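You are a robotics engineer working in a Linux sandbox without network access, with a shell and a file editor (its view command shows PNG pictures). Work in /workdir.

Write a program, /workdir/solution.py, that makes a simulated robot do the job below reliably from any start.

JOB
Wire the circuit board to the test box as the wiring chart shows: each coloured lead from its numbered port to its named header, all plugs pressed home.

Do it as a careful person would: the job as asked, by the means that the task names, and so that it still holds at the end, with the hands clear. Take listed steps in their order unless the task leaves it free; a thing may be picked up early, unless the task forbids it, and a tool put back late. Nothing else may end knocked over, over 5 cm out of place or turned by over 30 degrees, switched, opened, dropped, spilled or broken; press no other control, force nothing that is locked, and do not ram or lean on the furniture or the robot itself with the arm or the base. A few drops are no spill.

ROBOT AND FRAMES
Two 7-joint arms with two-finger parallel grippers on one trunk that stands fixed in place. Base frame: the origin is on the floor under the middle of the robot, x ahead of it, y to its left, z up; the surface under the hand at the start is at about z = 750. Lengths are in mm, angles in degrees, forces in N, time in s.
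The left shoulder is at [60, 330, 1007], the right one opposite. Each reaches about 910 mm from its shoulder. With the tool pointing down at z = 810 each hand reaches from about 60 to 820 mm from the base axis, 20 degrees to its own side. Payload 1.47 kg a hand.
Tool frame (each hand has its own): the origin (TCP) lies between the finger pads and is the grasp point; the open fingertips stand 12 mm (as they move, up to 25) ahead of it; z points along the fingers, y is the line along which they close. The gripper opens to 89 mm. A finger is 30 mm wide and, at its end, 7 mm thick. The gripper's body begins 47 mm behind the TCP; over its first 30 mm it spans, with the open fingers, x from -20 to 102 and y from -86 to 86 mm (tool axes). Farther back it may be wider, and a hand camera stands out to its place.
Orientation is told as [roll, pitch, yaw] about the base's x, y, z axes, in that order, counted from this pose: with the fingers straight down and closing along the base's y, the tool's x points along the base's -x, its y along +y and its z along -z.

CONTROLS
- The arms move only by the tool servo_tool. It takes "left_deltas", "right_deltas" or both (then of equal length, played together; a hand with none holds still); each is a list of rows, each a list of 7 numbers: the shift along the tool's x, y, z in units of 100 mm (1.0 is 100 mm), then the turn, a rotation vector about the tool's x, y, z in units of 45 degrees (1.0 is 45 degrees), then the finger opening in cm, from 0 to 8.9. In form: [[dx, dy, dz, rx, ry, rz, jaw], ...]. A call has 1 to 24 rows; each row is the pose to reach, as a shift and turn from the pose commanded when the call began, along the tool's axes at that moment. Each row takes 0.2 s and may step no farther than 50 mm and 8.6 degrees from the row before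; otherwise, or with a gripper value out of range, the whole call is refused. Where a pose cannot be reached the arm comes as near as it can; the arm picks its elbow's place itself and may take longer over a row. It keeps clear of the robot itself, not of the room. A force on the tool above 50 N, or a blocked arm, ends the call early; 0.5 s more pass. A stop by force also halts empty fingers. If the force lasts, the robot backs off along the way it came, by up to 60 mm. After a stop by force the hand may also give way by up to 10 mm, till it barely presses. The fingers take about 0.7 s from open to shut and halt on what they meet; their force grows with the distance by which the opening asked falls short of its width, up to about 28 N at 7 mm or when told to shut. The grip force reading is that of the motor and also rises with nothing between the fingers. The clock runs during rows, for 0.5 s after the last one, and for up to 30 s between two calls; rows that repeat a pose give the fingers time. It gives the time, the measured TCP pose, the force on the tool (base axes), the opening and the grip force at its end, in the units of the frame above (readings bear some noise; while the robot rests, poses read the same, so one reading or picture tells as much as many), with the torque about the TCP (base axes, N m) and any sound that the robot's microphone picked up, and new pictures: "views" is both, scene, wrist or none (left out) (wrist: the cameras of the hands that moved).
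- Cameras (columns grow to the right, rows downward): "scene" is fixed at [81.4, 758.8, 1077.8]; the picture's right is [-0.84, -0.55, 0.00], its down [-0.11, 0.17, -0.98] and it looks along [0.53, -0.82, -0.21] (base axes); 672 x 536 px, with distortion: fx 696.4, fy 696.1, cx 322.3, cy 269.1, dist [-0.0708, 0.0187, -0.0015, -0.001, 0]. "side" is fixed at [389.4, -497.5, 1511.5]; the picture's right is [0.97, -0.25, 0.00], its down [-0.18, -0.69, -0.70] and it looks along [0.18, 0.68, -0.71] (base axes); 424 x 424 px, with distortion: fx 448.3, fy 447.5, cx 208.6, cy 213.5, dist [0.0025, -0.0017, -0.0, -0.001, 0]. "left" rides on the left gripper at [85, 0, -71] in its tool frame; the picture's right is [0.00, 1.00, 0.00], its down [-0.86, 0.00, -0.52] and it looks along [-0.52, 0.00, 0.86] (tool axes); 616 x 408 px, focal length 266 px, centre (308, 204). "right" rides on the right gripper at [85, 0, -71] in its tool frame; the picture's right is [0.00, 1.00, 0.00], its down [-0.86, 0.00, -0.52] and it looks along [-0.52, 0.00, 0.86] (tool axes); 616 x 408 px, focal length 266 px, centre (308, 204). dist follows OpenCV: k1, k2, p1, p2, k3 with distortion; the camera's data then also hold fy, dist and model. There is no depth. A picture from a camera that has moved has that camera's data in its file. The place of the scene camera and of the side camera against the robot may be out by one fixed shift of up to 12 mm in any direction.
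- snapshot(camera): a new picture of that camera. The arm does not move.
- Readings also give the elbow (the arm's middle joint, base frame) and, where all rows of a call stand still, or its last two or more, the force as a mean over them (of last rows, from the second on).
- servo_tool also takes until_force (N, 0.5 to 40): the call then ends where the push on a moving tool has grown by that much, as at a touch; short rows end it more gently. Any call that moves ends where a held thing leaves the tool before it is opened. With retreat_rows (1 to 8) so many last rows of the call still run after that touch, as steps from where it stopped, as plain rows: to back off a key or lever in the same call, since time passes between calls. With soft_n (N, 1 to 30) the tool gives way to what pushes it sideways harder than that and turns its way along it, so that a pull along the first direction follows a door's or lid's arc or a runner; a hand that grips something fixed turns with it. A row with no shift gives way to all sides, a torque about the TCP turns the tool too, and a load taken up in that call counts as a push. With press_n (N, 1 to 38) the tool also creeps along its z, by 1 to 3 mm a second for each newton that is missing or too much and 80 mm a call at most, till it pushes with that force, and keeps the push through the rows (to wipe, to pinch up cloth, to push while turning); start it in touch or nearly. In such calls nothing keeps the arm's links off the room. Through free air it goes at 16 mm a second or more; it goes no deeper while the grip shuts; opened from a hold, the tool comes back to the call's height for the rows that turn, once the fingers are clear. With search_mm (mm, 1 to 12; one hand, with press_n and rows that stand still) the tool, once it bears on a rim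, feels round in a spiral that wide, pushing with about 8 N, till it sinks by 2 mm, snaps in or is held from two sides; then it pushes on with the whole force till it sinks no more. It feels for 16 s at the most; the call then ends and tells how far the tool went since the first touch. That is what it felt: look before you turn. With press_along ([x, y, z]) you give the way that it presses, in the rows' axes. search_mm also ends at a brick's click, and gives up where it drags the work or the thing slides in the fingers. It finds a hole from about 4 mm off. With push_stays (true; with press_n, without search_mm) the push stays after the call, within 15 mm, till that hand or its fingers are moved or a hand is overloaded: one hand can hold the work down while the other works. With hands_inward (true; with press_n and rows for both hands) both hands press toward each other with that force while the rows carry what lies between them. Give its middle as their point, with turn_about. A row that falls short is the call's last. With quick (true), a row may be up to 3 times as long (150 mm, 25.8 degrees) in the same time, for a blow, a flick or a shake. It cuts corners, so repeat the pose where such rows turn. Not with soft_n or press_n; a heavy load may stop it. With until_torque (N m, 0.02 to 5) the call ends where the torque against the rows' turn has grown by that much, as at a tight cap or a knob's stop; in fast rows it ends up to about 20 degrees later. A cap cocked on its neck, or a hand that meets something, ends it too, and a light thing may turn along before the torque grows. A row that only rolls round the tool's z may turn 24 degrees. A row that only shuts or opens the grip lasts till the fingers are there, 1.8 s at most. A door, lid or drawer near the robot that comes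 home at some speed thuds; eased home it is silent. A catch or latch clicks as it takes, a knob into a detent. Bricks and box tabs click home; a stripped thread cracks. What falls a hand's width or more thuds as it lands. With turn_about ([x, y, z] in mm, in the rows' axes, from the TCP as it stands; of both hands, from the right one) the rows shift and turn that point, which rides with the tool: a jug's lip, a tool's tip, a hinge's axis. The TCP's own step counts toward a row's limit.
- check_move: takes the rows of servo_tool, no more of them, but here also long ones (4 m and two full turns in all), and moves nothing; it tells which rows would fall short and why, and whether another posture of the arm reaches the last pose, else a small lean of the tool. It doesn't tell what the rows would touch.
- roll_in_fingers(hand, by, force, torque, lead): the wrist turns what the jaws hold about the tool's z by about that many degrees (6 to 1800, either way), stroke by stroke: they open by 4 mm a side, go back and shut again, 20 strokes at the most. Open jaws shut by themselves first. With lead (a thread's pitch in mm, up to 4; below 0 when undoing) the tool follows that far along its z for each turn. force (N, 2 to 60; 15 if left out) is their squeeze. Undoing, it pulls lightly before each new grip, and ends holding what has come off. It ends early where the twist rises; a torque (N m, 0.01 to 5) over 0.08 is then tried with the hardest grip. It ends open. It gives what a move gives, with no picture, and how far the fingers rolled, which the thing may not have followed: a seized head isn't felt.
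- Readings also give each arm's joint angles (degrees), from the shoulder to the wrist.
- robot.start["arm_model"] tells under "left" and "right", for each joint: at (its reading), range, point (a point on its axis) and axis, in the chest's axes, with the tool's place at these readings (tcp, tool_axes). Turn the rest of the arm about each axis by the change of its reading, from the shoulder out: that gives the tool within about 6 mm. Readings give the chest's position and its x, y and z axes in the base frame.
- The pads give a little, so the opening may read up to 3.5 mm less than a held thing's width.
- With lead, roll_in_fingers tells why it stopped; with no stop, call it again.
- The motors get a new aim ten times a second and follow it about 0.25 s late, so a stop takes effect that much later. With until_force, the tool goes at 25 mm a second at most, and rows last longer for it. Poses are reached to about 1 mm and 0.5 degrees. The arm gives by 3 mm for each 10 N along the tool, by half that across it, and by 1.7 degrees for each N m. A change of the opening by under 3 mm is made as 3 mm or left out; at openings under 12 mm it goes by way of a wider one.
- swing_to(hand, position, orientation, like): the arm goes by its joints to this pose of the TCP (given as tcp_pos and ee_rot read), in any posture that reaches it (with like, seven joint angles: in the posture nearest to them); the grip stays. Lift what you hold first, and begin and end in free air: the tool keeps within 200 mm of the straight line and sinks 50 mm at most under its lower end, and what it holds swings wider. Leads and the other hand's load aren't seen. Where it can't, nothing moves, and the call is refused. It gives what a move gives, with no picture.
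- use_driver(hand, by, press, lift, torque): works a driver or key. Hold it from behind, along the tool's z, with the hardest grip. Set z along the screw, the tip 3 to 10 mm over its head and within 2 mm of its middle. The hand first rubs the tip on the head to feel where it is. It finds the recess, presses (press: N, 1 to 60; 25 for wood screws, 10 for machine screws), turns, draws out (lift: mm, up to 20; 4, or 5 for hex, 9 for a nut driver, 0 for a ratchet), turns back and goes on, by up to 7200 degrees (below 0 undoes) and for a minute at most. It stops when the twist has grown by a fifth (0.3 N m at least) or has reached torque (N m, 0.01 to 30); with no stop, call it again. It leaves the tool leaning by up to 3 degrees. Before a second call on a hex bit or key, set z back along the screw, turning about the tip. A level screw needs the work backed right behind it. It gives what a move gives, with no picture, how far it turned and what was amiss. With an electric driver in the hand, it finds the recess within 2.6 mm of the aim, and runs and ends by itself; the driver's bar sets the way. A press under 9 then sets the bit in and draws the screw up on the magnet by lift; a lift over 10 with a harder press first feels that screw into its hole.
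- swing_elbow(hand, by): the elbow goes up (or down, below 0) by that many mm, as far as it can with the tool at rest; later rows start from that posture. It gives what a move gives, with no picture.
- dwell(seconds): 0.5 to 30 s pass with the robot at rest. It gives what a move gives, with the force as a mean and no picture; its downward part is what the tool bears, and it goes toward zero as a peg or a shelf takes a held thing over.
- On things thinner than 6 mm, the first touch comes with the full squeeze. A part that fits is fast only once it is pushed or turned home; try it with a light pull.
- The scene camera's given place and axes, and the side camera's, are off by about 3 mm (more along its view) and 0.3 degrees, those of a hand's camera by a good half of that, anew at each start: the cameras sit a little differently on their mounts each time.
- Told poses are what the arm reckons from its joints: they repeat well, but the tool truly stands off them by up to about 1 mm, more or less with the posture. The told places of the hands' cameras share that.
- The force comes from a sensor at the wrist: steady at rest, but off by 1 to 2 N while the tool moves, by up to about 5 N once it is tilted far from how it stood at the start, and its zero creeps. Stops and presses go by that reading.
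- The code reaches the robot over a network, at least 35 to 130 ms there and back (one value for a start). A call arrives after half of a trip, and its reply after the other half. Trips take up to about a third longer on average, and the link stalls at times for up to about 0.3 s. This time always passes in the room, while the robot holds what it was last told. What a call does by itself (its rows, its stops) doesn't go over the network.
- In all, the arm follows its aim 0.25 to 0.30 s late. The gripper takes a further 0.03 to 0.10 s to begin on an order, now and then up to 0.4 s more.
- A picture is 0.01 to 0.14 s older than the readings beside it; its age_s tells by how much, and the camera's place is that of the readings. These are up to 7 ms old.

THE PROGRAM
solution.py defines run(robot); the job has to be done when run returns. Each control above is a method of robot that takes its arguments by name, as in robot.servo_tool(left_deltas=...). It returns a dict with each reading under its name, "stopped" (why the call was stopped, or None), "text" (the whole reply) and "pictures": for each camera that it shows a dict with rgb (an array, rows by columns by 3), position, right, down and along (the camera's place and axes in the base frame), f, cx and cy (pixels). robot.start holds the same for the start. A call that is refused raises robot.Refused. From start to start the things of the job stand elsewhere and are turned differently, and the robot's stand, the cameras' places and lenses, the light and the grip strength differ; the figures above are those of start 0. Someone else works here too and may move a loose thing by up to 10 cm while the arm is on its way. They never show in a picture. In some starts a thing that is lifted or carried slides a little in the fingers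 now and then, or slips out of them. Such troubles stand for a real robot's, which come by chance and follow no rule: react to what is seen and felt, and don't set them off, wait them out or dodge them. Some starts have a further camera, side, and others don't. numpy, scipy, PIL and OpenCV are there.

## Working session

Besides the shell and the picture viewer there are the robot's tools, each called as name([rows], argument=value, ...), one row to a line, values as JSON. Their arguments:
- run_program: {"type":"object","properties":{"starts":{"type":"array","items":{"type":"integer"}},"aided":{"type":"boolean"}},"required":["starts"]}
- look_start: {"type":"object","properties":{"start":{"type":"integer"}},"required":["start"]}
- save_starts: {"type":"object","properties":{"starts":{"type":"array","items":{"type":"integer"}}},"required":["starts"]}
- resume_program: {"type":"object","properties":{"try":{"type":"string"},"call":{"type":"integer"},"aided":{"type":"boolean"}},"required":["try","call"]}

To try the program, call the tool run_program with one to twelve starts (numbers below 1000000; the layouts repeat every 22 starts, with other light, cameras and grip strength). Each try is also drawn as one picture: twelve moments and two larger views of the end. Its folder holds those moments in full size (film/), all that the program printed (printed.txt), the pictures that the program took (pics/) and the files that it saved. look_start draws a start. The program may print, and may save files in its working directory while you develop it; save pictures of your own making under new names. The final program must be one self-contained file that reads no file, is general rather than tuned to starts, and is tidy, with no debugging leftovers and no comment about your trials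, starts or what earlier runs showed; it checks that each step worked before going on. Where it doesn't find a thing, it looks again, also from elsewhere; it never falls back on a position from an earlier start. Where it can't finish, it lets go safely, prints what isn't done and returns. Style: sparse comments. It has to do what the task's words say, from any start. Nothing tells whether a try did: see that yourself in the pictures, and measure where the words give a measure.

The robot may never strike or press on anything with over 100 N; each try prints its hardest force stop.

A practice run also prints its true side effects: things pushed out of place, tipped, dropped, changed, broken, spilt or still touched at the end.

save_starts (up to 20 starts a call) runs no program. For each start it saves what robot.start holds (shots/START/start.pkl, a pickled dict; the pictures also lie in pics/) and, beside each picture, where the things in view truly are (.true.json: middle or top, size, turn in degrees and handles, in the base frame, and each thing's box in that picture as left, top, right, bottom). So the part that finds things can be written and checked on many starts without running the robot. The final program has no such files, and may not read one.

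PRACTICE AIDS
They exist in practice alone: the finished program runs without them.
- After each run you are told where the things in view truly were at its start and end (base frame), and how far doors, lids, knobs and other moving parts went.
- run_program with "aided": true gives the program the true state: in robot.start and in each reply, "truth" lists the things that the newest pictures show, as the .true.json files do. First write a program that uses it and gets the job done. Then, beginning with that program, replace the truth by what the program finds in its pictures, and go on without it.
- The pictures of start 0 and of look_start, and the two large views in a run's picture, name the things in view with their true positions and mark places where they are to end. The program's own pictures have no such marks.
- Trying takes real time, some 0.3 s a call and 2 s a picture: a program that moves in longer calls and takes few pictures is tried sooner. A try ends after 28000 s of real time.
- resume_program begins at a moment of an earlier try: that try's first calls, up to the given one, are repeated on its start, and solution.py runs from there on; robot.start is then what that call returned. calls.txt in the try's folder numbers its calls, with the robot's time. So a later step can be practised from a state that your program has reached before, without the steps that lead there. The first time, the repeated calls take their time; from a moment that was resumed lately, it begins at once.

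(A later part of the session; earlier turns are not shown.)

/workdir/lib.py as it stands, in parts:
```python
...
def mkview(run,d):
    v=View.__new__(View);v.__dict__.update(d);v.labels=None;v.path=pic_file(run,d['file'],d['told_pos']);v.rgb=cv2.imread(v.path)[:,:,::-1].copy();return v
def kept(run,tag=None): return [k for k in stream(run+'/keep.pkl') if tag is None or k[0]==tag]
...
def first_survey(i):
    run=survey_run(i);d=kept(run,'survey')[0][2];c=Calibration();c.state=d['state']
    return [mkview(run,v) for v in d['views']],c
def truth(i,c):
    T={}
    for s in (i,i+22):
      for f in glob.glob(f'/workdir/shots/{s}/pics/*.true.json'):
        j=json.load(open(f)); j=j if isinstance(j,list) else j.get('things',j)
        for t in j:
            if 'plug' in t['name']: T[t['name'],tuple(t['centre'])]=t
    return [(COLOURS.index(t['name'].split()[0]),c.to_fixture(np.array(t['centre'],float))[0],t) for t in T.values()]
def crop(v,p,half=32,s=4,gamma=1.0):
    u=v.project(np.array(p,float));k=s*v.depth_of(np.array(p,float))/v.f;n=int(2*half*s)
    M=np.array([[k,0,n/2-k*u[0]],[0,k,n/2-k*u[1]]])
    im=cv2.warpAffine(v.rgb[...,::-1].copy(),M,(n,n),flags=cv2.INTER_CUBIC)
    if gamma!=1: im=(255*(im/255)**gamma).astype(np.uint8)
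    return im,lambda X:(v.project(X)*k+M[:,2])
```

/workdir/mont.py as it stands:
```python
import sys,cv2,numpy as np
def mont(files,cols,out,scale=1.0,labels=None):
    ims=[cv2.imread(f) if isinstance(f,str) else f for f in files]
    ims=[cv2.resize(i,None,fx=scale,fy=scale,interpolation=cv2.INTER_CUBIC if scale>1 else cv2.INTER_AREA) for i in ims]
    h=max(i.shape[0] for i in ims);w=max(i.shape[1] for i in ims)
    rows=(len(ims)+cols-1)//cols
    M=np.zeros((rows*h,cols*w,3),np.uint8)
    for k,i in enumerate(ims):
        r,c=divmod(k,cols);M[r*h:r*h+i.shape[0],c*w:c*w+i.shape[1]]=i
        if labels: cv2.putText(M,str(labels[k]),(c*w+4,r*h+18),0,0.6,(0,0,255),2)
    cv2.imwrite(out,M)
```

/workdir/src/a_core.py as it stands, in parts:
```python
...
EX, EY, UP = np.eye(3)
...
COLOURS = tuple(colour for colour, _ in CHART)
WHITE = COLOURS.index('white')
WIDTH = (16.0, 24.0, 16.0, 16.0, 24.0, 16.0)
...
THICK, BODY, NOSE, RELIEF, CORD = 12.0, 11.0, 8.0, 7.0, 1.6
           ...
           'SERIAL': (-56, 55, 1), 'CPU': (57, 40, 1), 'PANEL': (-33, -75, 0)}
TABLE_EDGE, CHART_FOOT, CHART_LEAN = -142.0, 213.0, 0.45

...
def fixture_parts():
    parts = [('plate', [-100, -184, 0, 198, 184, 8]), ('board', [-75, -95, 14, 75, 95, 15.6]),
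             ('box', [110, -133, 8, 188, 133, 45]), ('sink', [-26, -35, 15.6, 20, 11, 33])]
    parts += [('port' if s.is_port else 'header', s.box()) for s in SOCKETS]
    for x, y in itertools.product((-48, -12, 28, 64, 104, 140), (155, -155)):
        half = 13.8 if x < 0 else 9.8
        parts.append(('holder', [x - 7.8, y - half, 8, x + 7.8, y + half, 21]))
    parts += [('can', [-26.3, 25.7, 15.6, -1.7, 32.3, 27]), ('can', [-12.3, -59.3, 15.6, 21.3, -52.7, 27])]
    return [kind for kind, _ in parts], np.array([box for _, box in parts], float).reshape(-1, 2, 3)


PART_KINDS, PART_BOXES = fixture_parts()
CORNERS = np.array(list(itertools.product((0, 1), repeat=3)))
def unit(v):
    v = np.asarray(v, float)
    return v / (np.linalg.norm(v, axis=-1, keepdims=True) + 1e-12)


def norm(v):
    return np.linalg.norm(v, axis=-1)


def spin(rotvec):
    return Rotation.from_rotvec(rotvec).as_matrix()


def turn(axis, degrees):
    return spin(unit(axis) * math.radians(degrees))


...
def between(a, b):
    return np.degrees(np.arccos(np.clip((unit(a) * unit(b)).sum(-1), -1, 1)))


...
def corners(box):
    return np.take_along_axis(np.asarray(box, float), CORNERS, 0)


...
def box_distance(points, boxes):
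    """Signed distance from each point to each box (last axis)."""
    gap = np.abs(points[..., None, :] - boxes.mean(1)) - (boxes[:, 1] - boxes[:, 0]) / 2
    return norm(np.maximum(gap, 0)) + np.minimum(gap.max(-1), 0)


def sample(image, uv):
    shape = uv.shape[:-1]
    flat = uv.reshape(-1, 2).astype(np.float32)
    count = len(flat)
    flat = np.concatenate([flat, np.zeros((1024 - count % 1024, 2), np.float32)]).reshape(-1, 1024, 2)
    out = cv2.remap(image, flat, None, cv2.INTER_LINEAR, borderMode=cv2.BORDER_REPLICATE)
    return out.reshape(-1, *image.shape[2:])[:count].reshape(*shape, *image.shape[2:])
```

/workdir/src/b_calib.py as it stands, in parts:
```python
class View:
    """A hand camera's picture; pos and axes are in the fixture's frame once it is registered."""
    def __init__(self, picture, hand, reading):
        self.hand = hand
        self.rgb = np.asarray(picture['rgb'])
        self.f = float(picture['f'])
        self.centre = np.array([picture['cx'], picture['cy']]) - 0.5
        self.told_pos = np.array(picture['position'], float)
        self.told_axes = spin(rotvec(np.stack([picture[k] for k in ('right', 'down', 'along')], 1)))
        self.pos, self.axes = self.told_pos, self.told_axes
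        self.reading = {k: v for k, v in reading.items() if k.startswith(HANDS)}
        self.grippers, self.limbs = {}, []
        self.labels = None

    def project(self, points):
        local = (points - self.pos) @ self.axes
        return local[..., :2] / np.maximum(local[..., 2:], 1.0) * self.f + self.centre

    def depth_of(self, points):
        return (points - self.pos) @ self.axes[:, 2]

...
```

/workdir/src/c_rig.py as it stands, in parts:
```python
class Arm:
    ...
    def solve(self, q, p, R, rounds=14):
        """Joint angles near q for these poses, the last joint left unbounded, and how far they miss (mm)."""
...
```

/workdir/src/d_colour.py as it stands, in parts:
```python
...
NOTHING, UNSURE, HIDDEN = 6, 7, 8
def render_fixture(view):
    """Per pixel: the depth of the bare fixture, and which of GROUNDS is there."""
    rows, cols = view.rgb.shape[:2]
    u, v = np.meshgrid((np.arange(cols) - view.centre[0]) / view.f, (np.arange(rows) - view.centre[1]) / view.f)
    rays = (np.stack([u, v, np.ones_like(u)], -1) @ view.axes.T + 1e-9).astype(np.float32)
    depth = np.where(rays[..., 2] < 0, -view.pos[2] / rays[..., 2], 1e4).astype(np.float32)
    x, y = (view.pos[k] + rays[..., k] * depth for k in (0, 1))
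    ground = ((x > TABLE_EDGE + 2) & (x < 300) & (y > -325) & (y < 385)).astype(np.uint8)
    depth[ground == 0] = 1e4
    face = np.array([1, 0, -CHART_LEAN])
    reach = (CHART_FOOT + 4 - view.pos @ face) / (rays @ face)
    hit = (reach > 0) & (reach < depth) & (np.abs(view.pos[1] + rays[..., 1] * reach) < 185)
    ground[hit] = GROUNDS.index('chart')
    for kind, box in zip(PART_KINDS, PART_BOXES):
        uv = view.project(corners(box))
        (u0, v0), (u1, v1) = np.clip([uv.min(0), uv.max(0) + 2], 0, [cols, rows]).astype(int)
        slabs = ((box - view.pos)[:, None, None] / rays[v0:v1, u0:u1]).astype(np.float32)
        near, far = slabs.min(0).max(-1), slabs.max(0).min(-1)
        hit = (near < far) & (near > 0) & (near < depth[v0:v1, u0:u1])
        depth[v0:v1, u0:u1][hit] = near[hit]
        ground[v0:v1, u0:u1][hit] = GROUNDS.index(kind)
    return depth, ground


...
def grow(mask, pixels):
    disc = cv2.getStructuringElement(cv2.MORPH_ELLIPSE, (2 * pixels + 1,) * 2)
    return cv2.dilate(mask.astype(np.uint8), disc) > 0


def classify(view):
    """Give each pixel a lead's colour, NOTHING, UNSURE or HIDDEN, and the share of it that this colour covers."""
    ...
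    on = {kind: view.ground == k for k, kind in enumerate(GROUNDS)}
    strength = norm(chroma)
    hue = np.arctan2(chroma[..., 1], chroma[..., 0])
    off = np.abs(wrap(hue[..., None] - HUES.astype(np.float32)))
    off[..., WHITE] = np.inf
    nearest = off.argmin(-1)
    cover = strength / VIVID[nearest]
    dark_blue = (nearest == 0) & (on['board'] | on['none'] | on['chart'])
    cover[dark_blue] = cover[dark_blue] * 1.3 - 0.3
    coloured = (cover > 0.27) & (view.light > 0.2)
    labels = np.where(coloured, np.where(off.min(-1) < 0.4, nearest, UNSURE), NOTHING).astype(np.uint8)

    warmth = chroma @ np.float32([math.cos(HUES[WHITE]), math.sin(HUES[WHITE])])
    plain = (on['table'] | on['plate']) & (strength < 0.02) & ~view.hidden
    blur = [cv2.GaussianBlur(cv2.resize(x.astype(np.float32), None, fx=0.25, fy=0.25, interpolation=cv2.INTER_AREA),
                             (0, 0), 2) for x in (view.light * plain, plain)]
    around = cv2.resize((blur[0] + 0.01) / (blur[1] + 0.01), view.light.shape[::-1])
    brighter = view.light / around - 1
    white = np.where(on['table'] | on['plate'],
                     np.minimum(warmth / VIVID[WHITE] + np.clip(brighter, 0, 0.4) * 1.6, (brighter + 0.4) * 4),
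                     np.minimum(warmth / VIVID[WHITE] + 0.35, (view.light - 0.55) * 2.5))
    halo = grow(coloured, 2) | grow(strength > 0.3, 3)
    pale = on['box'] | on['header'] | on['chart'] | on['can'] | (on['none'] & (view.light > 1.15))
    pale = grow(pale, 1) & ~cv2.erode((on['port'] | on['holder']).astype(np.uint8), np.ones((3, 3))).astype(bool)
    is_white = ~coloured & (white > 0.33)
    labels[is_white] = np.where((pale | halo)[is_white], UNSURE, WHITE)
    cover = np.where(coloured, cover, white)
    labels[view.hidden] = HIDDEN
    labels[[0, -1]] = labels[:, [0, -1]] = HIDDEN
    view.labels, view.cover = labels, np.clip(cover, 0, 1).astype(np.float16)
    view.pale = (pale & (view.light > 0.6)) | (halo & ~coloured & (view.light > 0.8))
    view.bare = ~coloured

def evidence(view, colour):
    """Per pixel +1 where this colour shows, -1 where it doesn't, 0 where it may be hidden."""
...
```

View /workdir/v/a.png

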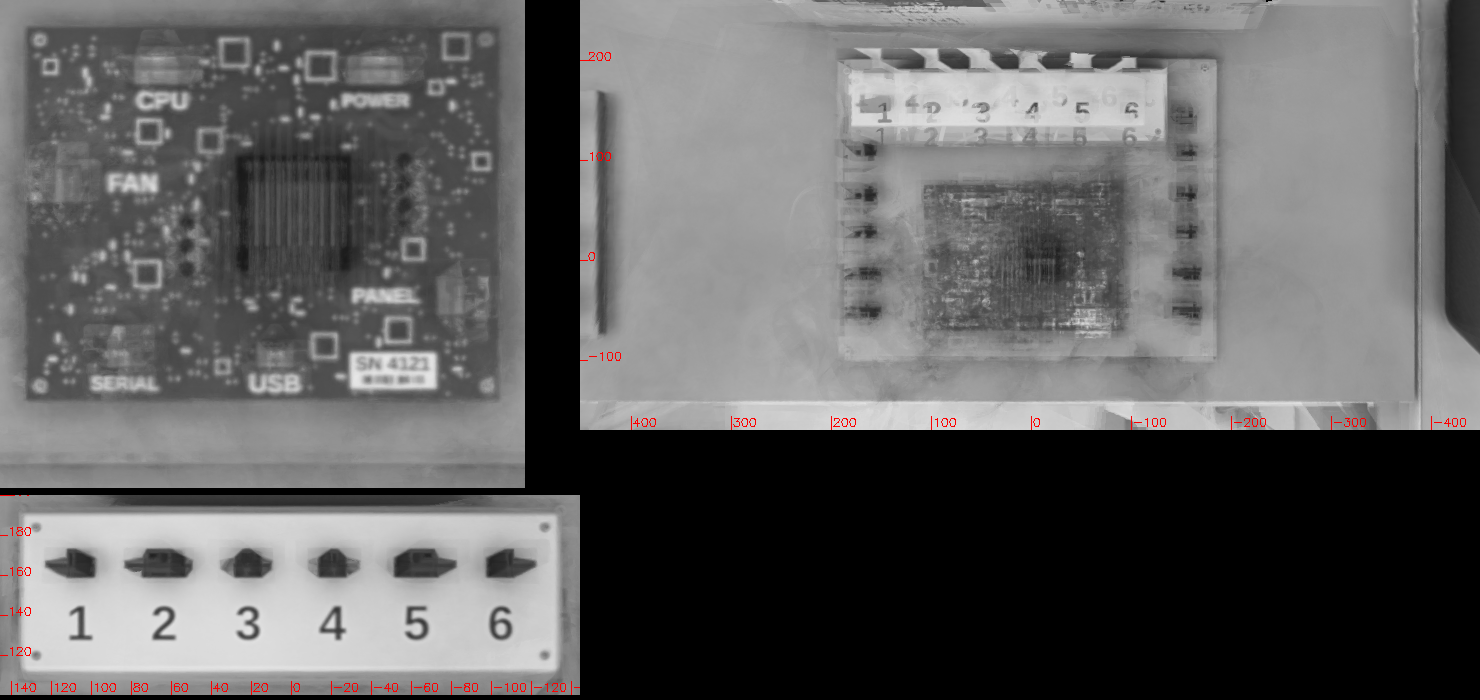

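```bash
cd /workdir; python - <<'EOF'
s=open('src/a_core.py').read()
s=s.replace("-142.0, 213.0, 0.45","-142.0, 226.0, 0.45").replace("[-100, -184, 0, 198, 184, 8]","[-100, -185, 0, 200, 185, 8]").replace("[110, -133, 8, 188, 133, 45]), ('sink', [-26, -35, 15.6, 20, 11, 33])]","[111.5, -134, 8, 190.5, 134, 45.5]), ('sink', [-26, -35, 15.6, 20, 11, 33]),\n             ('label', [-71, -70, 15.6, -56, -35, 15.7])]")
open('src/a_core.py','w').write(s)
s=open('src/d_colour.py').read()
s=s.replace("(y > -325) & (y < 385)","(y > -380) & (y < 420)").replace("CHART_FOOT + 4 -","CHART_FOOT -").replace("< 185)","< 250)")
s=s.replace("* 1.3 - 0.3","* 1.15 - 0.15").replace("VIVID[WHITE] + 0.35","VIVID[WHITE] + 0.15").replace("white > 0.33","white > 0.42")
s=s.replace("on['can'] | (on","on['can'] | on['label'] | (on").replace("pale = grow(pale, 1) &","pale = grow(pale, 2) &")
open('src/d_colour.py','w').write(s)
EOF
cat > src/e_scene.py <<'EOF'
def carve(views, low, high, cell=2.0):
    """Points of this region that the views agree on, with their colours and scores."""
    xs, ys, zs = (np.arange(a, b, cell) for a, b in zip(low, high))
    codes = np.zeros(256, np.uint32)
    codes[:HIDDEN] = 16 ** np.arange(HIDDEN, dtype=np.uint32)
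    layers = []
    for view in views:
        classify(view)
        labels = view.labels.copy()
        rim = grow(labels < NOTHING, 1) & ((labels == NOTHING) | (labels == UNSURE))
        labels[rim] = UNSURE
        rise = np.clip(view.pos[2] + view.depth * ray_slope(view), 0, 255)
        layers.append(np.dstack([labels, rise.astype(np.uint8)]))
    found = []
    for z in zs:
        tally = np.zeros((len(xs), len(ys)), np.uint32)
        for view, layer in zip(views, layers):
            if view.pos[2] < z + 30:
                continue
            K = np.array([[view.f, 0, view.centre[0]], [0, view.f, view.centre[1]], [0, 0, 1]])
            H = K @ view.axes.T @ np.stack([EY * cell, EX * cell, [xs[0], ys[0], z] - view.pos], 1)
            seen = cv2.warpPerspective(layer, H, (len(ys), len(xs)), borderValue=(HIDDEN, 0),
                                       flags=cv2.INTER_NEAREST | cv2.WARP_INVERSE_MAP)
            tally += codes[seen[..., 0]] * (seen[..., 1] <= z + 1)
        i, j = np.nonzero(tally & 0xEEEEEE)
        votes = (tally[i, j, None] >> (4 * np.arange(8, dtype=np.uint32))) & 15
        colour, yes = votes[:, :6].argmax(1), votes[:, :6].max(1).astype(float)
        rest = votes.sum(1) - yes - votes[:, NOTHING]
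        score = yes - 1.6 * votes[:, NOTHING] - 0.35 * rest
        ok = score >= np.where(colour == WHITE, 2.2, 1.6)
        found.append(np.column_stack([xs[i], ys[j], np.full(len(i), z), colour, score])[ok])
    found = np.concatenate(found)
    points = found[:, :3]
    outside = (points[:, 2] > GROUND.at(points, 0) - 0.5) & (points[:, 0] < CHART_FOOT + 8 + CHART_LEAN * points[:, 2])
    found = found[outside]
    points, colours, scores = found[:, :3], found[:, 3].astype(int), found[:, 4]
    foremost = np.zeros(len(points))
    for view in views:
        u, v = np.clip(view.project(points).round().astype(int), 0, np.array(view.labels.shape[::-1]) - 1).T
        own = view.labels[v, u] == colours
        best = np.zeros(view.labels.shape, np.float32)
        np.maximum.at(best, (v[own], u[own]), scores[own])
        foremost += own & (scores >= 0.66 * cv2.dilate(best, np.ones((3, 3)))[v, u])
    keep = foremost >= 2
    return points[keep], colours[keep], scores[keep]


def ray_slope(view):
    rows, cols = view.rgb.shape[:2]
    return ((np.arange(cols) - view.centre[0]) * view.axes[2, 0]
            + (np.arange(rows)[:, None] - view.centre[1]) * view.axes[2, 1]) / view.f + view.axes[2, 2]


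class Terrain:
    """Heights of the fixture, the chart and any plugs, widened by several margins."""
    LOW, SIZE = np.array([-260.0, -440.0]), (680, 880)
    MARGINS = (0, 1, 2, 4, 8)

    def __init__(self, plugs=()):
        x, y = np.arange(self.SIZE[0])[:, None] + self.LOW[0], np.arange(self.SIZE[1]) + self.LOW[1]
        height = np.where(np.abs(y) < 260, np.clip((x - CHART_FOOT) / CHART_LEAN, 0, 300), 0).astype(np.float32)
        height[(x < TABLE_EDGE - 6)[:, 0]] = -200
        height[:, np.abs(y) > 400] = 110
        for box in PART_BOXES:
            (i0, j0), (i1, j1) = np.ceil(box[0, :2] - self.LOW).astype(int), (box[1, :2] - self.LOW).astype(int)
            height[i0:i1 + 1, j0:j1 + 1] = np.maximum(height[i0:i1 + 1, j0:j1 + 1], box[1, 2])
        for plug in plugs:
            points = plug.solid()
            np.maximum.at(height, self.cells(points), points[:, 2])
        self.heights = [cv2.dilate(height, cv2.getStructuringElement(cv2.MORPH_ELLIPSE, (2 * m + 1,) * 2))
                        for m in self.MARGINS]

    def cells(self, points):
        index = np.clip((points[..., :2] - self.LOW + 0.5).astype(int), 0, np.array(self.SIZE) - 1)
        return index[..., 0], index[..., 1]

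    def at(self, points, level):
        return self.heights[level][self.cells(points)]


GROUND = Terrain()


def lattice(box, pitch):
    spans = [np.linspace(a, b, max(2, math.ceil((b - a) / pitch) + 1)) for a, b in zip(*box)]
    return np.stack(np.meshgrid(*spans, indexing='ij'), -1).reshape(-1, 3)


def body_half(colour):
    return np.array([THICK / 2, WIDTH[colour] / 2, BODY])


def plug_boxes(colour):
    half = body_half(colour)
    nose = [[-3, 3 - half[1], BODY], [3, half[1] - 3, BODY + NOSE]]
    return np.array([[-half, half], nose, [[-2.5, -2.5, -BODY - RELIEF], [2.5, 2.5, -BODY]]])


@dataclass(eq=False)
class Plug:
    colour: int
    pos: np.ndarray
    axes: np.ndarray
    fit: float = 0.0
    gain: float = 0.0
    doubt: float = 0.0
    socket: Socket = None

    def solid(self):
        return np.concatenate([lattice(box, 0.8) for box in plug_boxes(self.colour)]) @ self.axes.T + self.pos

    def along(self, distance):
        return self.pos + self.axes[:, 2] * distance


def box_edges(half, count):
    rows = []
    for axis, s1, s2 in itertools.product(range(3), (1, -1), (1, -1)):
        along, n1, n2 = np.roll(np.eye(3), -axis, 0) * [[1], [s1], [s2]]
        rows += [[half * (along * t + n1 + n2), along, n1, n2] for t in np.linspace(-1, 1, 2 * count + 1)[1::2]]
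    return np.array(rows).transpose(1, 0, 2)


def box_faces(box, count):
    """Points on a box's faces, their normals and the area that each stands for."""
    middle, half = box.mean(0), (box[1] - box[0]) / 2
    spots = np.linspace(-1, 1, 2 * count + 1)[1::2]
    points, normals, areas = [], [], []
    for axis, side, a, b in itertools.product(range(3), (1, -1), spots, spots):
        normal, e1, e2 = np.roll(np.eye(3), -axis, 0)
        points.append(middle + half * (normal * side + e1 * a + e2 * b))
        normals.append(normal * side)
        areas.append(4 * (half @ e1) * (half @ e2) / count ** 2)
    return np.array(points), np.array(normals), np.array(areas)


def crosses(box, start, end):
    """Whether the segments from start to end pass through the box."""
    slabs = (box[0] - start) / (end - start + 1e-9), (box[1] - start) / (end - start + 1e-9)
    near, far = np.minimum(*slabs).max(-1), np.maximum(*slabs).min(-1)
    return (near < far) & (far > 0.02) & (near < 1)


class Patches:
    """What several views show round one place, resampled to one scale and stacked for batched lookups."""
    SIZE, SCALE = 112, 1.4

    def __init__(self, views, colour, middle):
        self.colour = colour
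        images, matrices, cameras, weights = [], [], [], []
        for view in views:
            classify(view)
            depth, uv = view.depth_of(middle), view.project(middle)
            if depth < 40 or (uv < -10).any() or (uv > np.array(view.rgb.shape[1::-1]) + 10).any():
                continue
            zoom = self.SCALE * depth / view.f
            M = np.array([[zoom, 0, 0], [0, zoom, 0], [0, 0, 1.0]])
            M[:2, 2] = self.SIZE / 2 - zoom * uv
            if colour not in view.evidence:
                view.evidence[colour] = evidence(view, colour).astype(np.float16)
            source = (view.evidence[colour], view.light, view.depth, view.labels == NOTHING)
            patch = np.dstack([cv2.warpAffine(layer.astype(np.float32), M[:2], (self.SIZE,) * 2) for layer in source])
            patch[[0, -1]] = patch[:, [0, -1]] = 0
            K = np.array([[view.f, 0, view.centre[0]], [0, view.f, view.centre[1]], [0, 0, 1]])
            images.append(patch)
            matrices.append(M @ K @ view.axes.T)
            cameras.append(view.pos)
            weights.append(min(2.5, 300 / depth))
        self.count = len(images)
        if self.count:
            self.image = np.concatenate(images)
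            self.soft = self.image.copy()
            self.soft[..., 0] = cv2.GaussianBlur(self.image[..., 0], (0, 0), 1.3)
            self.matrices, self.cameras = np.float32(matrices), np.float32(cameras)
            self.weights = np.array(weights)

    def look(self, points, image):
        """The patches' layers at points (..., 3), the views on a new first axis; zero where hidden."""
        rays = points.reshape(1, -1, 3).astype(np.float32) - self.cameras[:, None]
        local = rays @ self.matrices.transpose(0, 2, 1)
        uv = np.clip(local[..., :2] / local[..., 2:], 0, self.SIZE - 1)
        uv[..., 1] += np.arange(self.count)[:, None] * self.SIZE
        values = sample(image, uv)
        seen = values[..., 2] > local[..., 2] - 4
        values[..., 2] = seen
        return (values * seen[..., None]).reshape(self.count, *points.shape[:-1], 4)

    def settle(self, pos, axes, strides):
        """Move the bodies until their outlines lie on the colour's border."""
        points, along, n1, n2 = box_edges(body_half(self.colour), 2)
        for stride in strides:
            values = self.look(points @ axes.transpose(0, 2, 1) + pos[:, None], self.soft)
            eye = np.einsum('vhi,hij->vhj', self.cameras[:, None] - pos, axes)[:, :, None] - points
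            rim = ((eye * n1).sum(-1) > 0) != ((eye * n2).sum(-1) > 0)
            normal = np.cross(unit(eye), along)
            length = norm(normal)
            normal *= (np.sign((normal * (n1 + n2)).sum(-1)) / (length + 1e-6))[..., None]
            weight = rim * length * values[..., 2] * self.weights[:, None, None]
            J = np.concatenate([normal, np.cross(points, normal) / 12], -1)
            J, weight, push = (np.moveaxis(a, 0, 1).reshape(len(pos), -1, *a.shape[3:])
                               for a in (J, weight, values[..., 0] * stride))
            Jt = (J * weight[..., None]).transpose(0, 2, 1)
            step = np.linalg.solve(Jt @ J + 0.5 * np.eye(6), Jt @ push[..., None])[..., 0]
            pos = pos + np.einsum('hij,hj->hi', axes, step[:, :3])
            axes = axes @ spin(step[:, 3:] / 12)
        return pos, axes

    def rate(self, pos, axes):
        """Per pose: the area of matching colour that it explains, and the share of its body that matches."""
        boxes = plug_boxes(self.colour)
        eye = np.einsum('vhi,hij->vhj', self.cameras[:, None] - pos, axes)[:, :, None]
        totals = []
        for box, count in zip(boxes, (5, 2, 2)):
            points, normals, areas = box_faces(box, count)
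            area = np.maximum((unit(eye - points) * normals).sum(-1), 0) * areas * self.weights[:, None, None]
            if count < 5:
                area = area * ~crosses(boxes[0], points, eye)
            else:
                area = area * ~crosses(boxes[1], points, eye)
            values = self.look(points @ axes.transpose(0, 2, 1) + pos[:, None], self.image)
            totals.append((area, values))
        (body, on_body), (nose, on_nose), (relief, on_relief) = totals
        explained = (body * on_body[..., 0]).sum((0, 2))
        dark = np.clip((0.72 - on_nose[..., 1]) * 5, -1, 1) * on_nose[..., 3] - np.maximum(on_nose[..., 0], 0)
        gain = explained + (nose * dark).sum((0, 2)) * 0.7 + (relief * (on_relief[..., 0] + 0.3)).sum((0, 2))
        tail = pos[:, None] - axes[:, None, :, 2] * (BODY + RELIEF + np.array([[1.5], [4]]))
        gain += (self.look(tail, self.image)[..., 0] * self.weights[:, None, None]).sum((0, 2)) * 6
        hull = np.concatenate([corners(box) for box in boxes[:2]]) @ axes.transpose(0, 2, 1) + pos[:, None]
        sunk = np.maximum(-box_distance(hull, SOLIDS).min(-1), 0)
        gain -= np.maximum(sunk.max(1) - 1, 0) * 12 * self.weights.sum()
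        return gain, explained / ((body * np.abs(on_body[..., 0])).sum((0, 2)) + 150)


SOLIDS = np.concatenate([[[[TABLE_EDGE, -500, -50], [500, 500, 0]]],
                         [[[*box[0, :2], -50], box[1]] for box in PART_BOXES[:4]]])
FLIPS = spin(np.array([[0, 0, 0], [np.pi, 0, 0], [np.pi / 2, 0, 0], [-np.pi / 2, 0, 0]]))
STARTS = np.array([turn(UP, yaw) @ turn(EY, tilt) @ turn(UP, roll)
                   for tilt, yaws, rolls in ((90, range(0, 180, 30), (0, 90)), (50, range(0, 360, 60), (0, 90)),
                                             (0, range(0, 180, 45), (0,)))
                   for yaw in yaws for roll in rolls])


def fit_plug(views, colour, seed, axes=None):
    """The plug pose near seed that explains the views best; doubt tells how near an unlike pose comes."""
    patches = Patches(views, colour, seed)
    if patches.count < 2:
        return None
    starts = STARTS if axes is None else np.concatenate([[axes], STARTS])
    pos, axes = patches.settle(np.tile(seed, (len(starts), 1)), starts, (4, 4, 4, 3, 3, 3))
    pos, axes = np.repeat(pos, 2, 0), (axes[:, None] @ FLIPS[:2]).reshape(-1, 3, 3)
    best = np.argsort(-patches.rate(pos, axes)[0])[:5]
    variants = np.concatenate([FLIPS, FLIPS[:2] @ turn(UP, 90)])
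    pos, axes = np.repeat(pos[best], len(variants), 0), (axes[best, None] @ variants).reshape(-1, 3, 3)
    pos, axes = patches.settle(pos, axes, (3, 3, 3, 2, 2, 2, 1.5, 1))
    gain, fit = patches.rate(pos, axes)
    k = gain.argmax()
    unlike = (between(axes[:, :, 2], axes[k, :, 2]) > 35) | (np.abs(axes[:, :, 1] @ axes[k, :, 1]) < 0.8)
    rival = gain[unlike].max() if unlike.any() else 0
    return Plug(colour, pos[k], axes[k], fit[k], gain[k] / patches.weights.sum(), rival / max(gain[k], 1))


def lumps(points, count):
    """Middles of the thickest spots in a cloud of 2 mm cells."""
    if len(points) < 60:
        return []
    tree = cKDTree(points)
    probes = points[::max(1, len(points) // 2500)]
    bulk = tree.query_ball_point(probes, 7.5, return_length=True).astype(float)
    seeds = []
    while len(seeds) < count and bulk.max() > 75:
        seed = probes[bulk.argmax()]
        for _ in range(2):
            seed = points[tree.query_ball_point(seed, 11)].mean(0)
        seeds.append(seed)
        bulk[(norm(probes - seed) < 16) | (np.arange(len(bulk)) == bulk.argmax())] = 0
    return seeds
EOF
sed -i 's/        self.labels = None/        self.labels, self.evidence = None, {}/' src/b_calib.py; sed -i 's/v.labels=None;/v.labels=None;v.evidence={};/' lib.py
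cat > t4.py <<'EOF'
from lib import *
def err(P,t,c):
    F=c.axes();a=F@P.axes;cen=P.along(0.5)
    tl=np.degrees(np.arccos(abs(a[2,2])));w=a[:,1] if abs(a[2,1])<.72 else a[:,0]
    return norm(cen-t[1]),tl-min(t[2].get('tilt',0),180-t[2].get('tilt',0)),(np.degrees(np.arctan2(w[1],w[0]))-t[2]['yaw']+45)%90-45
E=[]
for i in map(int,sys.argv[1:]):
    V,c=first_survey(i);T=truth(i,c);t=time.time()
    pts,col,sc=carve(V,(-170,-330,1),(250,340,110));t1=time.time()-t
    for k in range(6):
        Ps=[fit_plug(V,k,s) for s in lumps(pts[col==k],4)];Ps=[p for p in Ps if p]
        used=set()
        for tt in T:
            if tt[0]!=k: continue
            d=[norm(p.pos-tt[1]) for p in Ps]
            if not d or min(d)>12: print(i,COLOURS[k],'MISSED',tt[1]);continue
            used|={j for j in range(len(d)) if d[j]<12};P=max([p for p,x in zip(Ps,d) if x<12],key=lambda p:p.gain);e=err(P,tt,c);E.append((k,*e,P.fit,P.gain,P.doubt))
            if e[0]>2 or abs(e[1])>10 or abs(e[2])>8: print(i,COLOURS[k],'BAD',tt[1],np.array(e),np.array([P.fit,P.gain,P.doubt]),tt[2].get('tilt'))
        for j,P in enumerate(Ps):
            if j not in used and k<5 and P.fit>.3: print(i,COLOURS[k],'extra',P.pos,np.array([P.fit,P.gain,P.doubt]))
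    if i%8==0: print(i,len(pts),round(t1,1),round(time.time()-t-t1,1))
E=np.array(E)
for m in (E[:,0]!=WHITE,E[:,0]==WHITE): print(np.percentile(np.abs(E[m,1:]),[5,50,90,100],axis=0))
EOF
export OMP_NUM_THREADS=1 OPENBLAS_NUM_THREADS=1; python t4.py $(seq 0 10) > /tmp/a & python t4.py $(seq 11 21) > /tmp/b; wait; cat /tmp/a /tmp/b
```

```text
0 blue BAD [-90.31  33.19  14.91] [ 3.51 -6.94  2.57] [  0.51 160.36   0.86] 83
0 red BAD [-93.41 -72.81  14.91] [2.3  0.6  0.64] [  0.8  334.69   0.86] 98
0 green BAD [-126.35   -7.77    8.91] [  1.21 -13.43   4.32] [  0.74 191.66   0.85] 87
0 white BAD [-54.37 -23.84  33.91] [ 4.12  8.84 -2.5 ] [  0.66 177.19   0.97] 0
0 22056 1.9 2.9
1 blue BAD [202.04 -23.56  14.08] [  2.91 -14.04  -4.33] [  0.79 182.76   0.87] 89
1 green BAD [ 32.24 125.67  18.08] [ 3.11 -2.62  1.81] [  0.76 298.29   0.9 ] 77
1 white BAD [101.   -55.42  14.08] [ 3.5  -2.61  0.33] [  0.77 183.04   0.91] 90
1 white extra [-153.14  326.55   50.4 ] [ 0.69 84.51  1.  ]
1 white extra [-148.28  317.12   55.58] [ 0.71 87.23  0.99]
2 blue BAD [ 88.66 -39.47  16.08] [ 2.07 -0.47  0.33] [  0.79 307.64   0.93] 89
2 blue BAD [-90.4   96.44  14.08] [ 2.43 -8.64  4.06] [  0.62 208.6    0.89] 90
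2 white MISSED [186.55 207.57   6.08]
2 white extra [-143.71  309.26   65.82] [ 0.68 97.73  0.97]
2 white extra [-148.46  321.88   59.25] [ 0.68 88.45  0.98]
3 white BAD [-68.76 -25.78  33.92] [ 2.15  0.58 -1.68] [  0.71 235.54   0.77] 4
3 white BAD [-108.86  111.2    11.92] [  2.89 -10.07   6.96] [  0.71 167.15   0.95] 85
3 yellow BAD [ 20.13 130.28  13.92] [ 3.05 -2.63 -0.19] [  0.69 362.96   0.81] 90
4 red BAD [165.37 234.74  11.  ] [  4.13 -24.93   3.41] [  0.79 328.08   0.84] 97
4 white MISSED [185.49 150.77  15.  ]
4 white extra [-138.84  306.13   71.06] [ 0.66 92.89  0.99]
4 white extra [-143.18  320.33   65.98] [ 0.65 89.72  0.99]
4 white extra [-154.61  258.02   51.31] [  0.75 100.22   1.  ]
5 blue BAD [178.08 222.89   8.96] [ 4.19  4.5  11.82] [  0.87 316.67   0.99] 68
5 white MISSED [100.44  38.73  17.96]
5 white extra [-143.49  319.93   61.62] [  0.75 101.05   1.  ]
5 white extra [-149.49  324.72   48.95] [  0.7  108.04   0.98]
5 white extra [-142.65  307.69   67.89] [ 0.69 95.52  0.98]
6 red BAD [-119.32  118.25    5.92] [  2.21 -10.97   0.19] [  0.84 308.56   0.88] 90
6 green BAD [-135.82 -168.78    6.92] [  1.27 -10.37  13.67] [  0.81 223.52   0.9 ] 84
6 green BAD [ 191.29 -232.21    5.92] [  3.85 -26.05   1.79] [  0.81 218.31   0.91] 90
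6 white BAD [-74.52 234.33   5.92] [ 2.04 -8.59  3.74] [  0.76 372.67   0.81] 90
6 white extra [-139.51  304.93   66.1 ] [ 0.69 85.59  0.99]
6 white extra [-147.45  307.2    61.63] [ 0.59 79.52  1.  ]
7 green MISSED [ 23.69 105.73  15.07]
7 white BAD [-122.06  193.26    6.07] [ 2.86 -4.52  3.05] [  0.8  281.38   0.89] 90
7 white extra [-158.06  332.76   42.08] [  0.68 147.5    0.95]
7 white extra [-146.74  328.52   52.96] [  0.72 150.43   0.97]
7 yellow BAD [-92.14 -20.26  15.07] [2.31 0.79 0.26] [  0.92 512.94   0.88] 83
8 red BAD [-109.97  170.89    8.  ] [ 1.41 10.11  1.52] [  0.8  351.42   0.85] 102
8 white MISSED [ -63.25 -107.16   15.  ]
8 white MISSED [ 11.98 115.77  19.  ]
8 yellow BAD [ -85.35 -207.13    6.  ] [  3.   -22.01  -1.76] [  0.9  411.16   0.8 ] 89
8 21008 1.2 2.1
9 red BAD [ -53.36 -108.61   14.16] [ 3.37 -0.89  4.4 ] [  0.89 383.21   0.86] 90
9 white BAD [181.72 203.32   7.16] [  2.38 -14.07   7.3 ] [  0.64 189.73   0.83] 87
9 white MISSED [-64.32  51.39  34.16]
9 white extra [-142.64  315.1    65.53] [ 0.63 71.13  0.96]
9 white extra [-142.    312.57   66.71] [ 0.59 67.28  0.99]
9 white extra [-147.28  319.67   59.03] [ 0.55 69.08  0.97]
10 blue BAD [206.51  32.77  13.99] [ 8.28 -5.22  0.93] [  0.77 166.51   0.95] 90
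10 white BAD [-10.67 -44.72  33.99] [2.03 1.65 0.71] [  0.42 130.73   0.91] 20
[[  0.54   0.31   0.22   0.63 184.09   0.8 ]
 [  1.21   2.61   1.57   0.87 361.57   0.86]
 [  2.94   8.89   5.28   0.93 506.27   0.95]
 [  8.28  26.05  13.67   0.96 579.7    0.99]]
[[  0.75   0.56   0.38   0.48 158.04   0.77]
 [  1.71   2.95   2.21   0.76 230.16   0.87]
 [  3.2    9.85   6.84   0.92 381.59   0.93]
 [  4.12  14.07   7.3    0.94 431.68   0.97]]
11 blue BAD [-118.73  112.03    5.94] [ 2.24 -4.6  -3.34] [  0.81 227.78   0.81] 90
11 red BAD [-26.72 114.78  13.94] [ 2.54 -1.5   3.5 ] [  0.92 507.4    0.81] 88
12 blue BAD [-110.6   127.08    7.07] [  1.03 -15.32   1.71] [  0.64 119.91   0.85] 85
12 blue extra [205.12   6.62  17.27] [  0.79 213.86   0.99]
12 blue extra [205.13   6.63  17.29] [  0.79 214.44   0.98]
12 red BAD [ 92.75 -18.44  15.07] [ 2.03 -2.48 -0.29] [  0.93 547.43   0.84] 86
12 green BAD [-101.03 -110.9    13.07] [  4.58 -19.97  13.19] [  0.68 148.53   0.92] 106
12 white BAD [-42.55 106.24  14.07] [ 2.33 -4.89 -3.38] [  0.81 277.24   0.93] 90
12 white extra [-153.02  281.08   56.21] [ 0.36 47.26  1.  ]
12 white extra [-155.19  267.01   55.21] [ 0.41 58.68  0.94]
13 blue BAD [-122.07  180.07    5.89] [  1.75 -20.58  -3.81] [  0.65 207.57   0.95] 90
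13 white BAD [  37.22 -116.77   13.89] [ 2.9  -0.81 -0.25] [  0.89 418.7    0.88] 90
13 white extra [-157.6   250.82   47.17] [ 0.45 43.88  0.95]
14 blue BAD [ 203.95 -143.81   14.04] [ 4.16 20.11 33.46] [  0.74 248.23   0.98] 114
14 green BAD [ 199.94 -196.81    6.04] [  1.98 -19.32  15.05] [  0.76 237.86   0.99] 90
14 white BAD [-121.01   16.27    6.04] [ 2.38 -4.18 -3.41] [  0.8  290.43   0.9 ] 90
14 white BAD [-108.99   88.27   10.04] [  4.82 -18.34  -3.34] [  0.82 219.07   0.96] 108
14 yellow BAD [ -37.04 -108.75   18.04] [  2.08 -11.04  -0.97] [  0.91 410.51   0.96] 94
15 blue BAD [-86.01 235.42   6.04] [  1.03 -15.28  -9.76] [  0.76 281.78   0.88] 90
15 red BAD [ 92.14 -51.49  16.04] [ 4.23 -7.18 11.13] [  0.9  484.75   0.97] 101
15 white MISSED [214.08  70.58   7.04]
15 yellow BAD [ -86.8  -161.58   14.04] [ 2.16 -3.39 -3.07] [  0.92 485.94   0.85] 90
16 blue BAD [192.8  224.68   6.98] [  3.85 -21.95  -2.83] [  0.79 226.84   0.78] 90
16 blue BAD [-144.22  213.06    5.98] [  3.01 -43.39  24.79] [  0.79 290.12   0.9 ] 98
16 red BAD [-103.34  109.02   11.98] [  3.99 -18.89  -3.74] [  0.72 255.22   0.77] 110
16 green BAD [-88.5  -35.    13.98] [ 2.28 -3.8  -0.46] [  0.77 276.8    0.87] 90
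16 white BAD [-13.53 -64.09  29.98] [ 2.11  0.8  30.48] [  0.82 261.99   0.88] 58
16 white BAD [ 8.56 20.89 33.98] [ 2.03  5.54 -4.04] [  0.86 306.54   0.94] 0
16 white extra [-153.82  279.93   52.55] [ 0.4  62.17  0.86]
16 white extra [-160.11  280.14   33.61] [ 0.5  68.43  0.91]
16 25014 1.3 2.1
17 blue BAD [-84.57 160.47  14.  ] [ 1.81 -7.13 -9.03] [  0.81 235.62   0.91] 90
17 red BAD [ -93.49 -108.53   14.  ] [  2.43 -12.64   3.78] [  0.77 296.64   0.88] 90
17 green BAD [-91.51 -29.53  15.  ] [ 2.64 -6.93  5.06] [  0.8  268.2    0.98] 101
17 white BAD [ 158.53 -156.45   14.  ] [ 3.22 -9.61  2.99] [  0.88 246.37   0.82] 90
18 white BAD [  93.48 -106.87   20.94] [ 3.1  -7.35  0.83] [  0.86 241.83   0.84] 117
18 white extra [-126.13  184.7    93.09] [ 0.44 52.21  0.86]
19 blue BAD [-106.08   60.67   12.06] [  1.65  -2.78 -10.49] [  0.87 253.12   1.  ] 78
19 red BAD [-105.04 -126.33   12.06] [ 2.24  0.45 -2.74] [  0.76 257.21   0.86] 104
19 white BAD [-69.1  121.68  19.06] [ 3.54 -4.43  1.01] [  0.88 324.06   0.96] 86
19 white extra [-146.95  312.05   62.92] [  0.78 155.31   0.99]
19 white extra [-141.67  311.     67.67] [  0.81 164.03   0.98]
20 red BAD [94.48 26.53 13.78] [ 2.11 -0.1   2.57] [  0.9  521.48   0.81] 90
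20 green BAD [-87.69 -68.15  15.78] [2.01 5.9  1.54] [  0.86 258.62   0.96] 80
20 white BAD [96.59 91.53 13.78] [ 2.3  -6.7   0.61] [  0.87 306.76   0.81] 90
20 white extra [-140.27  312.9    62.72] [ 0.6  66.41  1.  ]
20 white extra [-162.37  323.63   32.93] [ 0.56 68.49  0.94]
21 blue BAD [-102.71   16.92   13.87] [ 3.09 -0.57 -3.62] [  0.65 202.94   0.96] 90
21 blue BAD [203.29  15.6   14.87] [ 2.02 -5.83  3.05] [  0.83 202.66   0.87] 83
21 green BAD [ -86.87 -139.1    13.87] [  0.98 -14.89   6.72] [ 0.48 77.77  0.91] 90
21 white MISSED [-141.58  148.96    6.87]
[[  0.62   0.27   0.24   0.64 201.58   0.79]
 [  1.38   2.97   1.9    0.88 364.46   0.87]
 [  2.46  15.01   6.7    0.94 522.84   0.96]
 [  4.58  43.39  33.46   0.96 610.26   1.  ]]
[[  1.02   0.56   0.05   0.79 218.4    0.81]
 [  2.01   4.06   1.37   0.88 303.37   0.89]
 [  3.25   9.51   3.91   0.91 420.87   0.96]
 [  4.82  18.34  30.48   0.94 459.92   0.96]]
```

```bash
cd /workdir; cat >> lib.py <<'EOF'
def draw_plug(im,f,P,col=(255,0,255),eye=None):
    for b in plug_boxes(P.colour):
        C=corners(b)@P.axes.T+P.pos;u=(f(C)*4).round().astype(int)
        for i in range(8):
            for k in(1,2,4):
                if i&k: continue
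                if eye is not None:
                    e=(eye-P.pos)@P.axes;vis=[(e[a]>b[1,a]) if CORNERS[i][a] else (e[a]<b[0,a]) for a in range(3) if 4>>a!=k]
                    if not any(vis): continue
                cv2.line(im,tuple(u[i]),tuple(u[i|k]),col,1,cv2.LINE_AA,2)
    return im
def show_plug(V,P,half=26,s=3.5,n=8,ev=False,gamma=1.0):
    out=[]
    for v in V[:n]:
        im,f=crop(v,P.pos,half,s,gamma)
        if ev:
            w=View.__new__(View);w.__dict__.update(v.__dict__);w.rgb=np.repeat((evidence(v,P.colour)*127+128).astype(np.uint8)[...,None],3,2);im=crop(w,P.pos,half,s)[0]
        out.append(draw_plug(im,f,P,eye=v.pos))
    return out+[out[0]*0]*(n-len(out))
EOF
cat > t3.py <<'EOF'
from lib import *
ims=[]
for i,k,p in ((8,4,(-85,-207,6)),(16,0,(-144,213,6)),(9,1,(-53,-108,14)),(8,3,(-63,-107,15))):
    V,c=first_survey(i);P=fit_plug(V,k,np.array(p,float))
    ims+=show_plug(V,P,24,4)+show_plug(V,P,24,4,ev=True)
mont(ims,8,'v/a.png')
EOF
python t3.py
```

```text
(no output)
```

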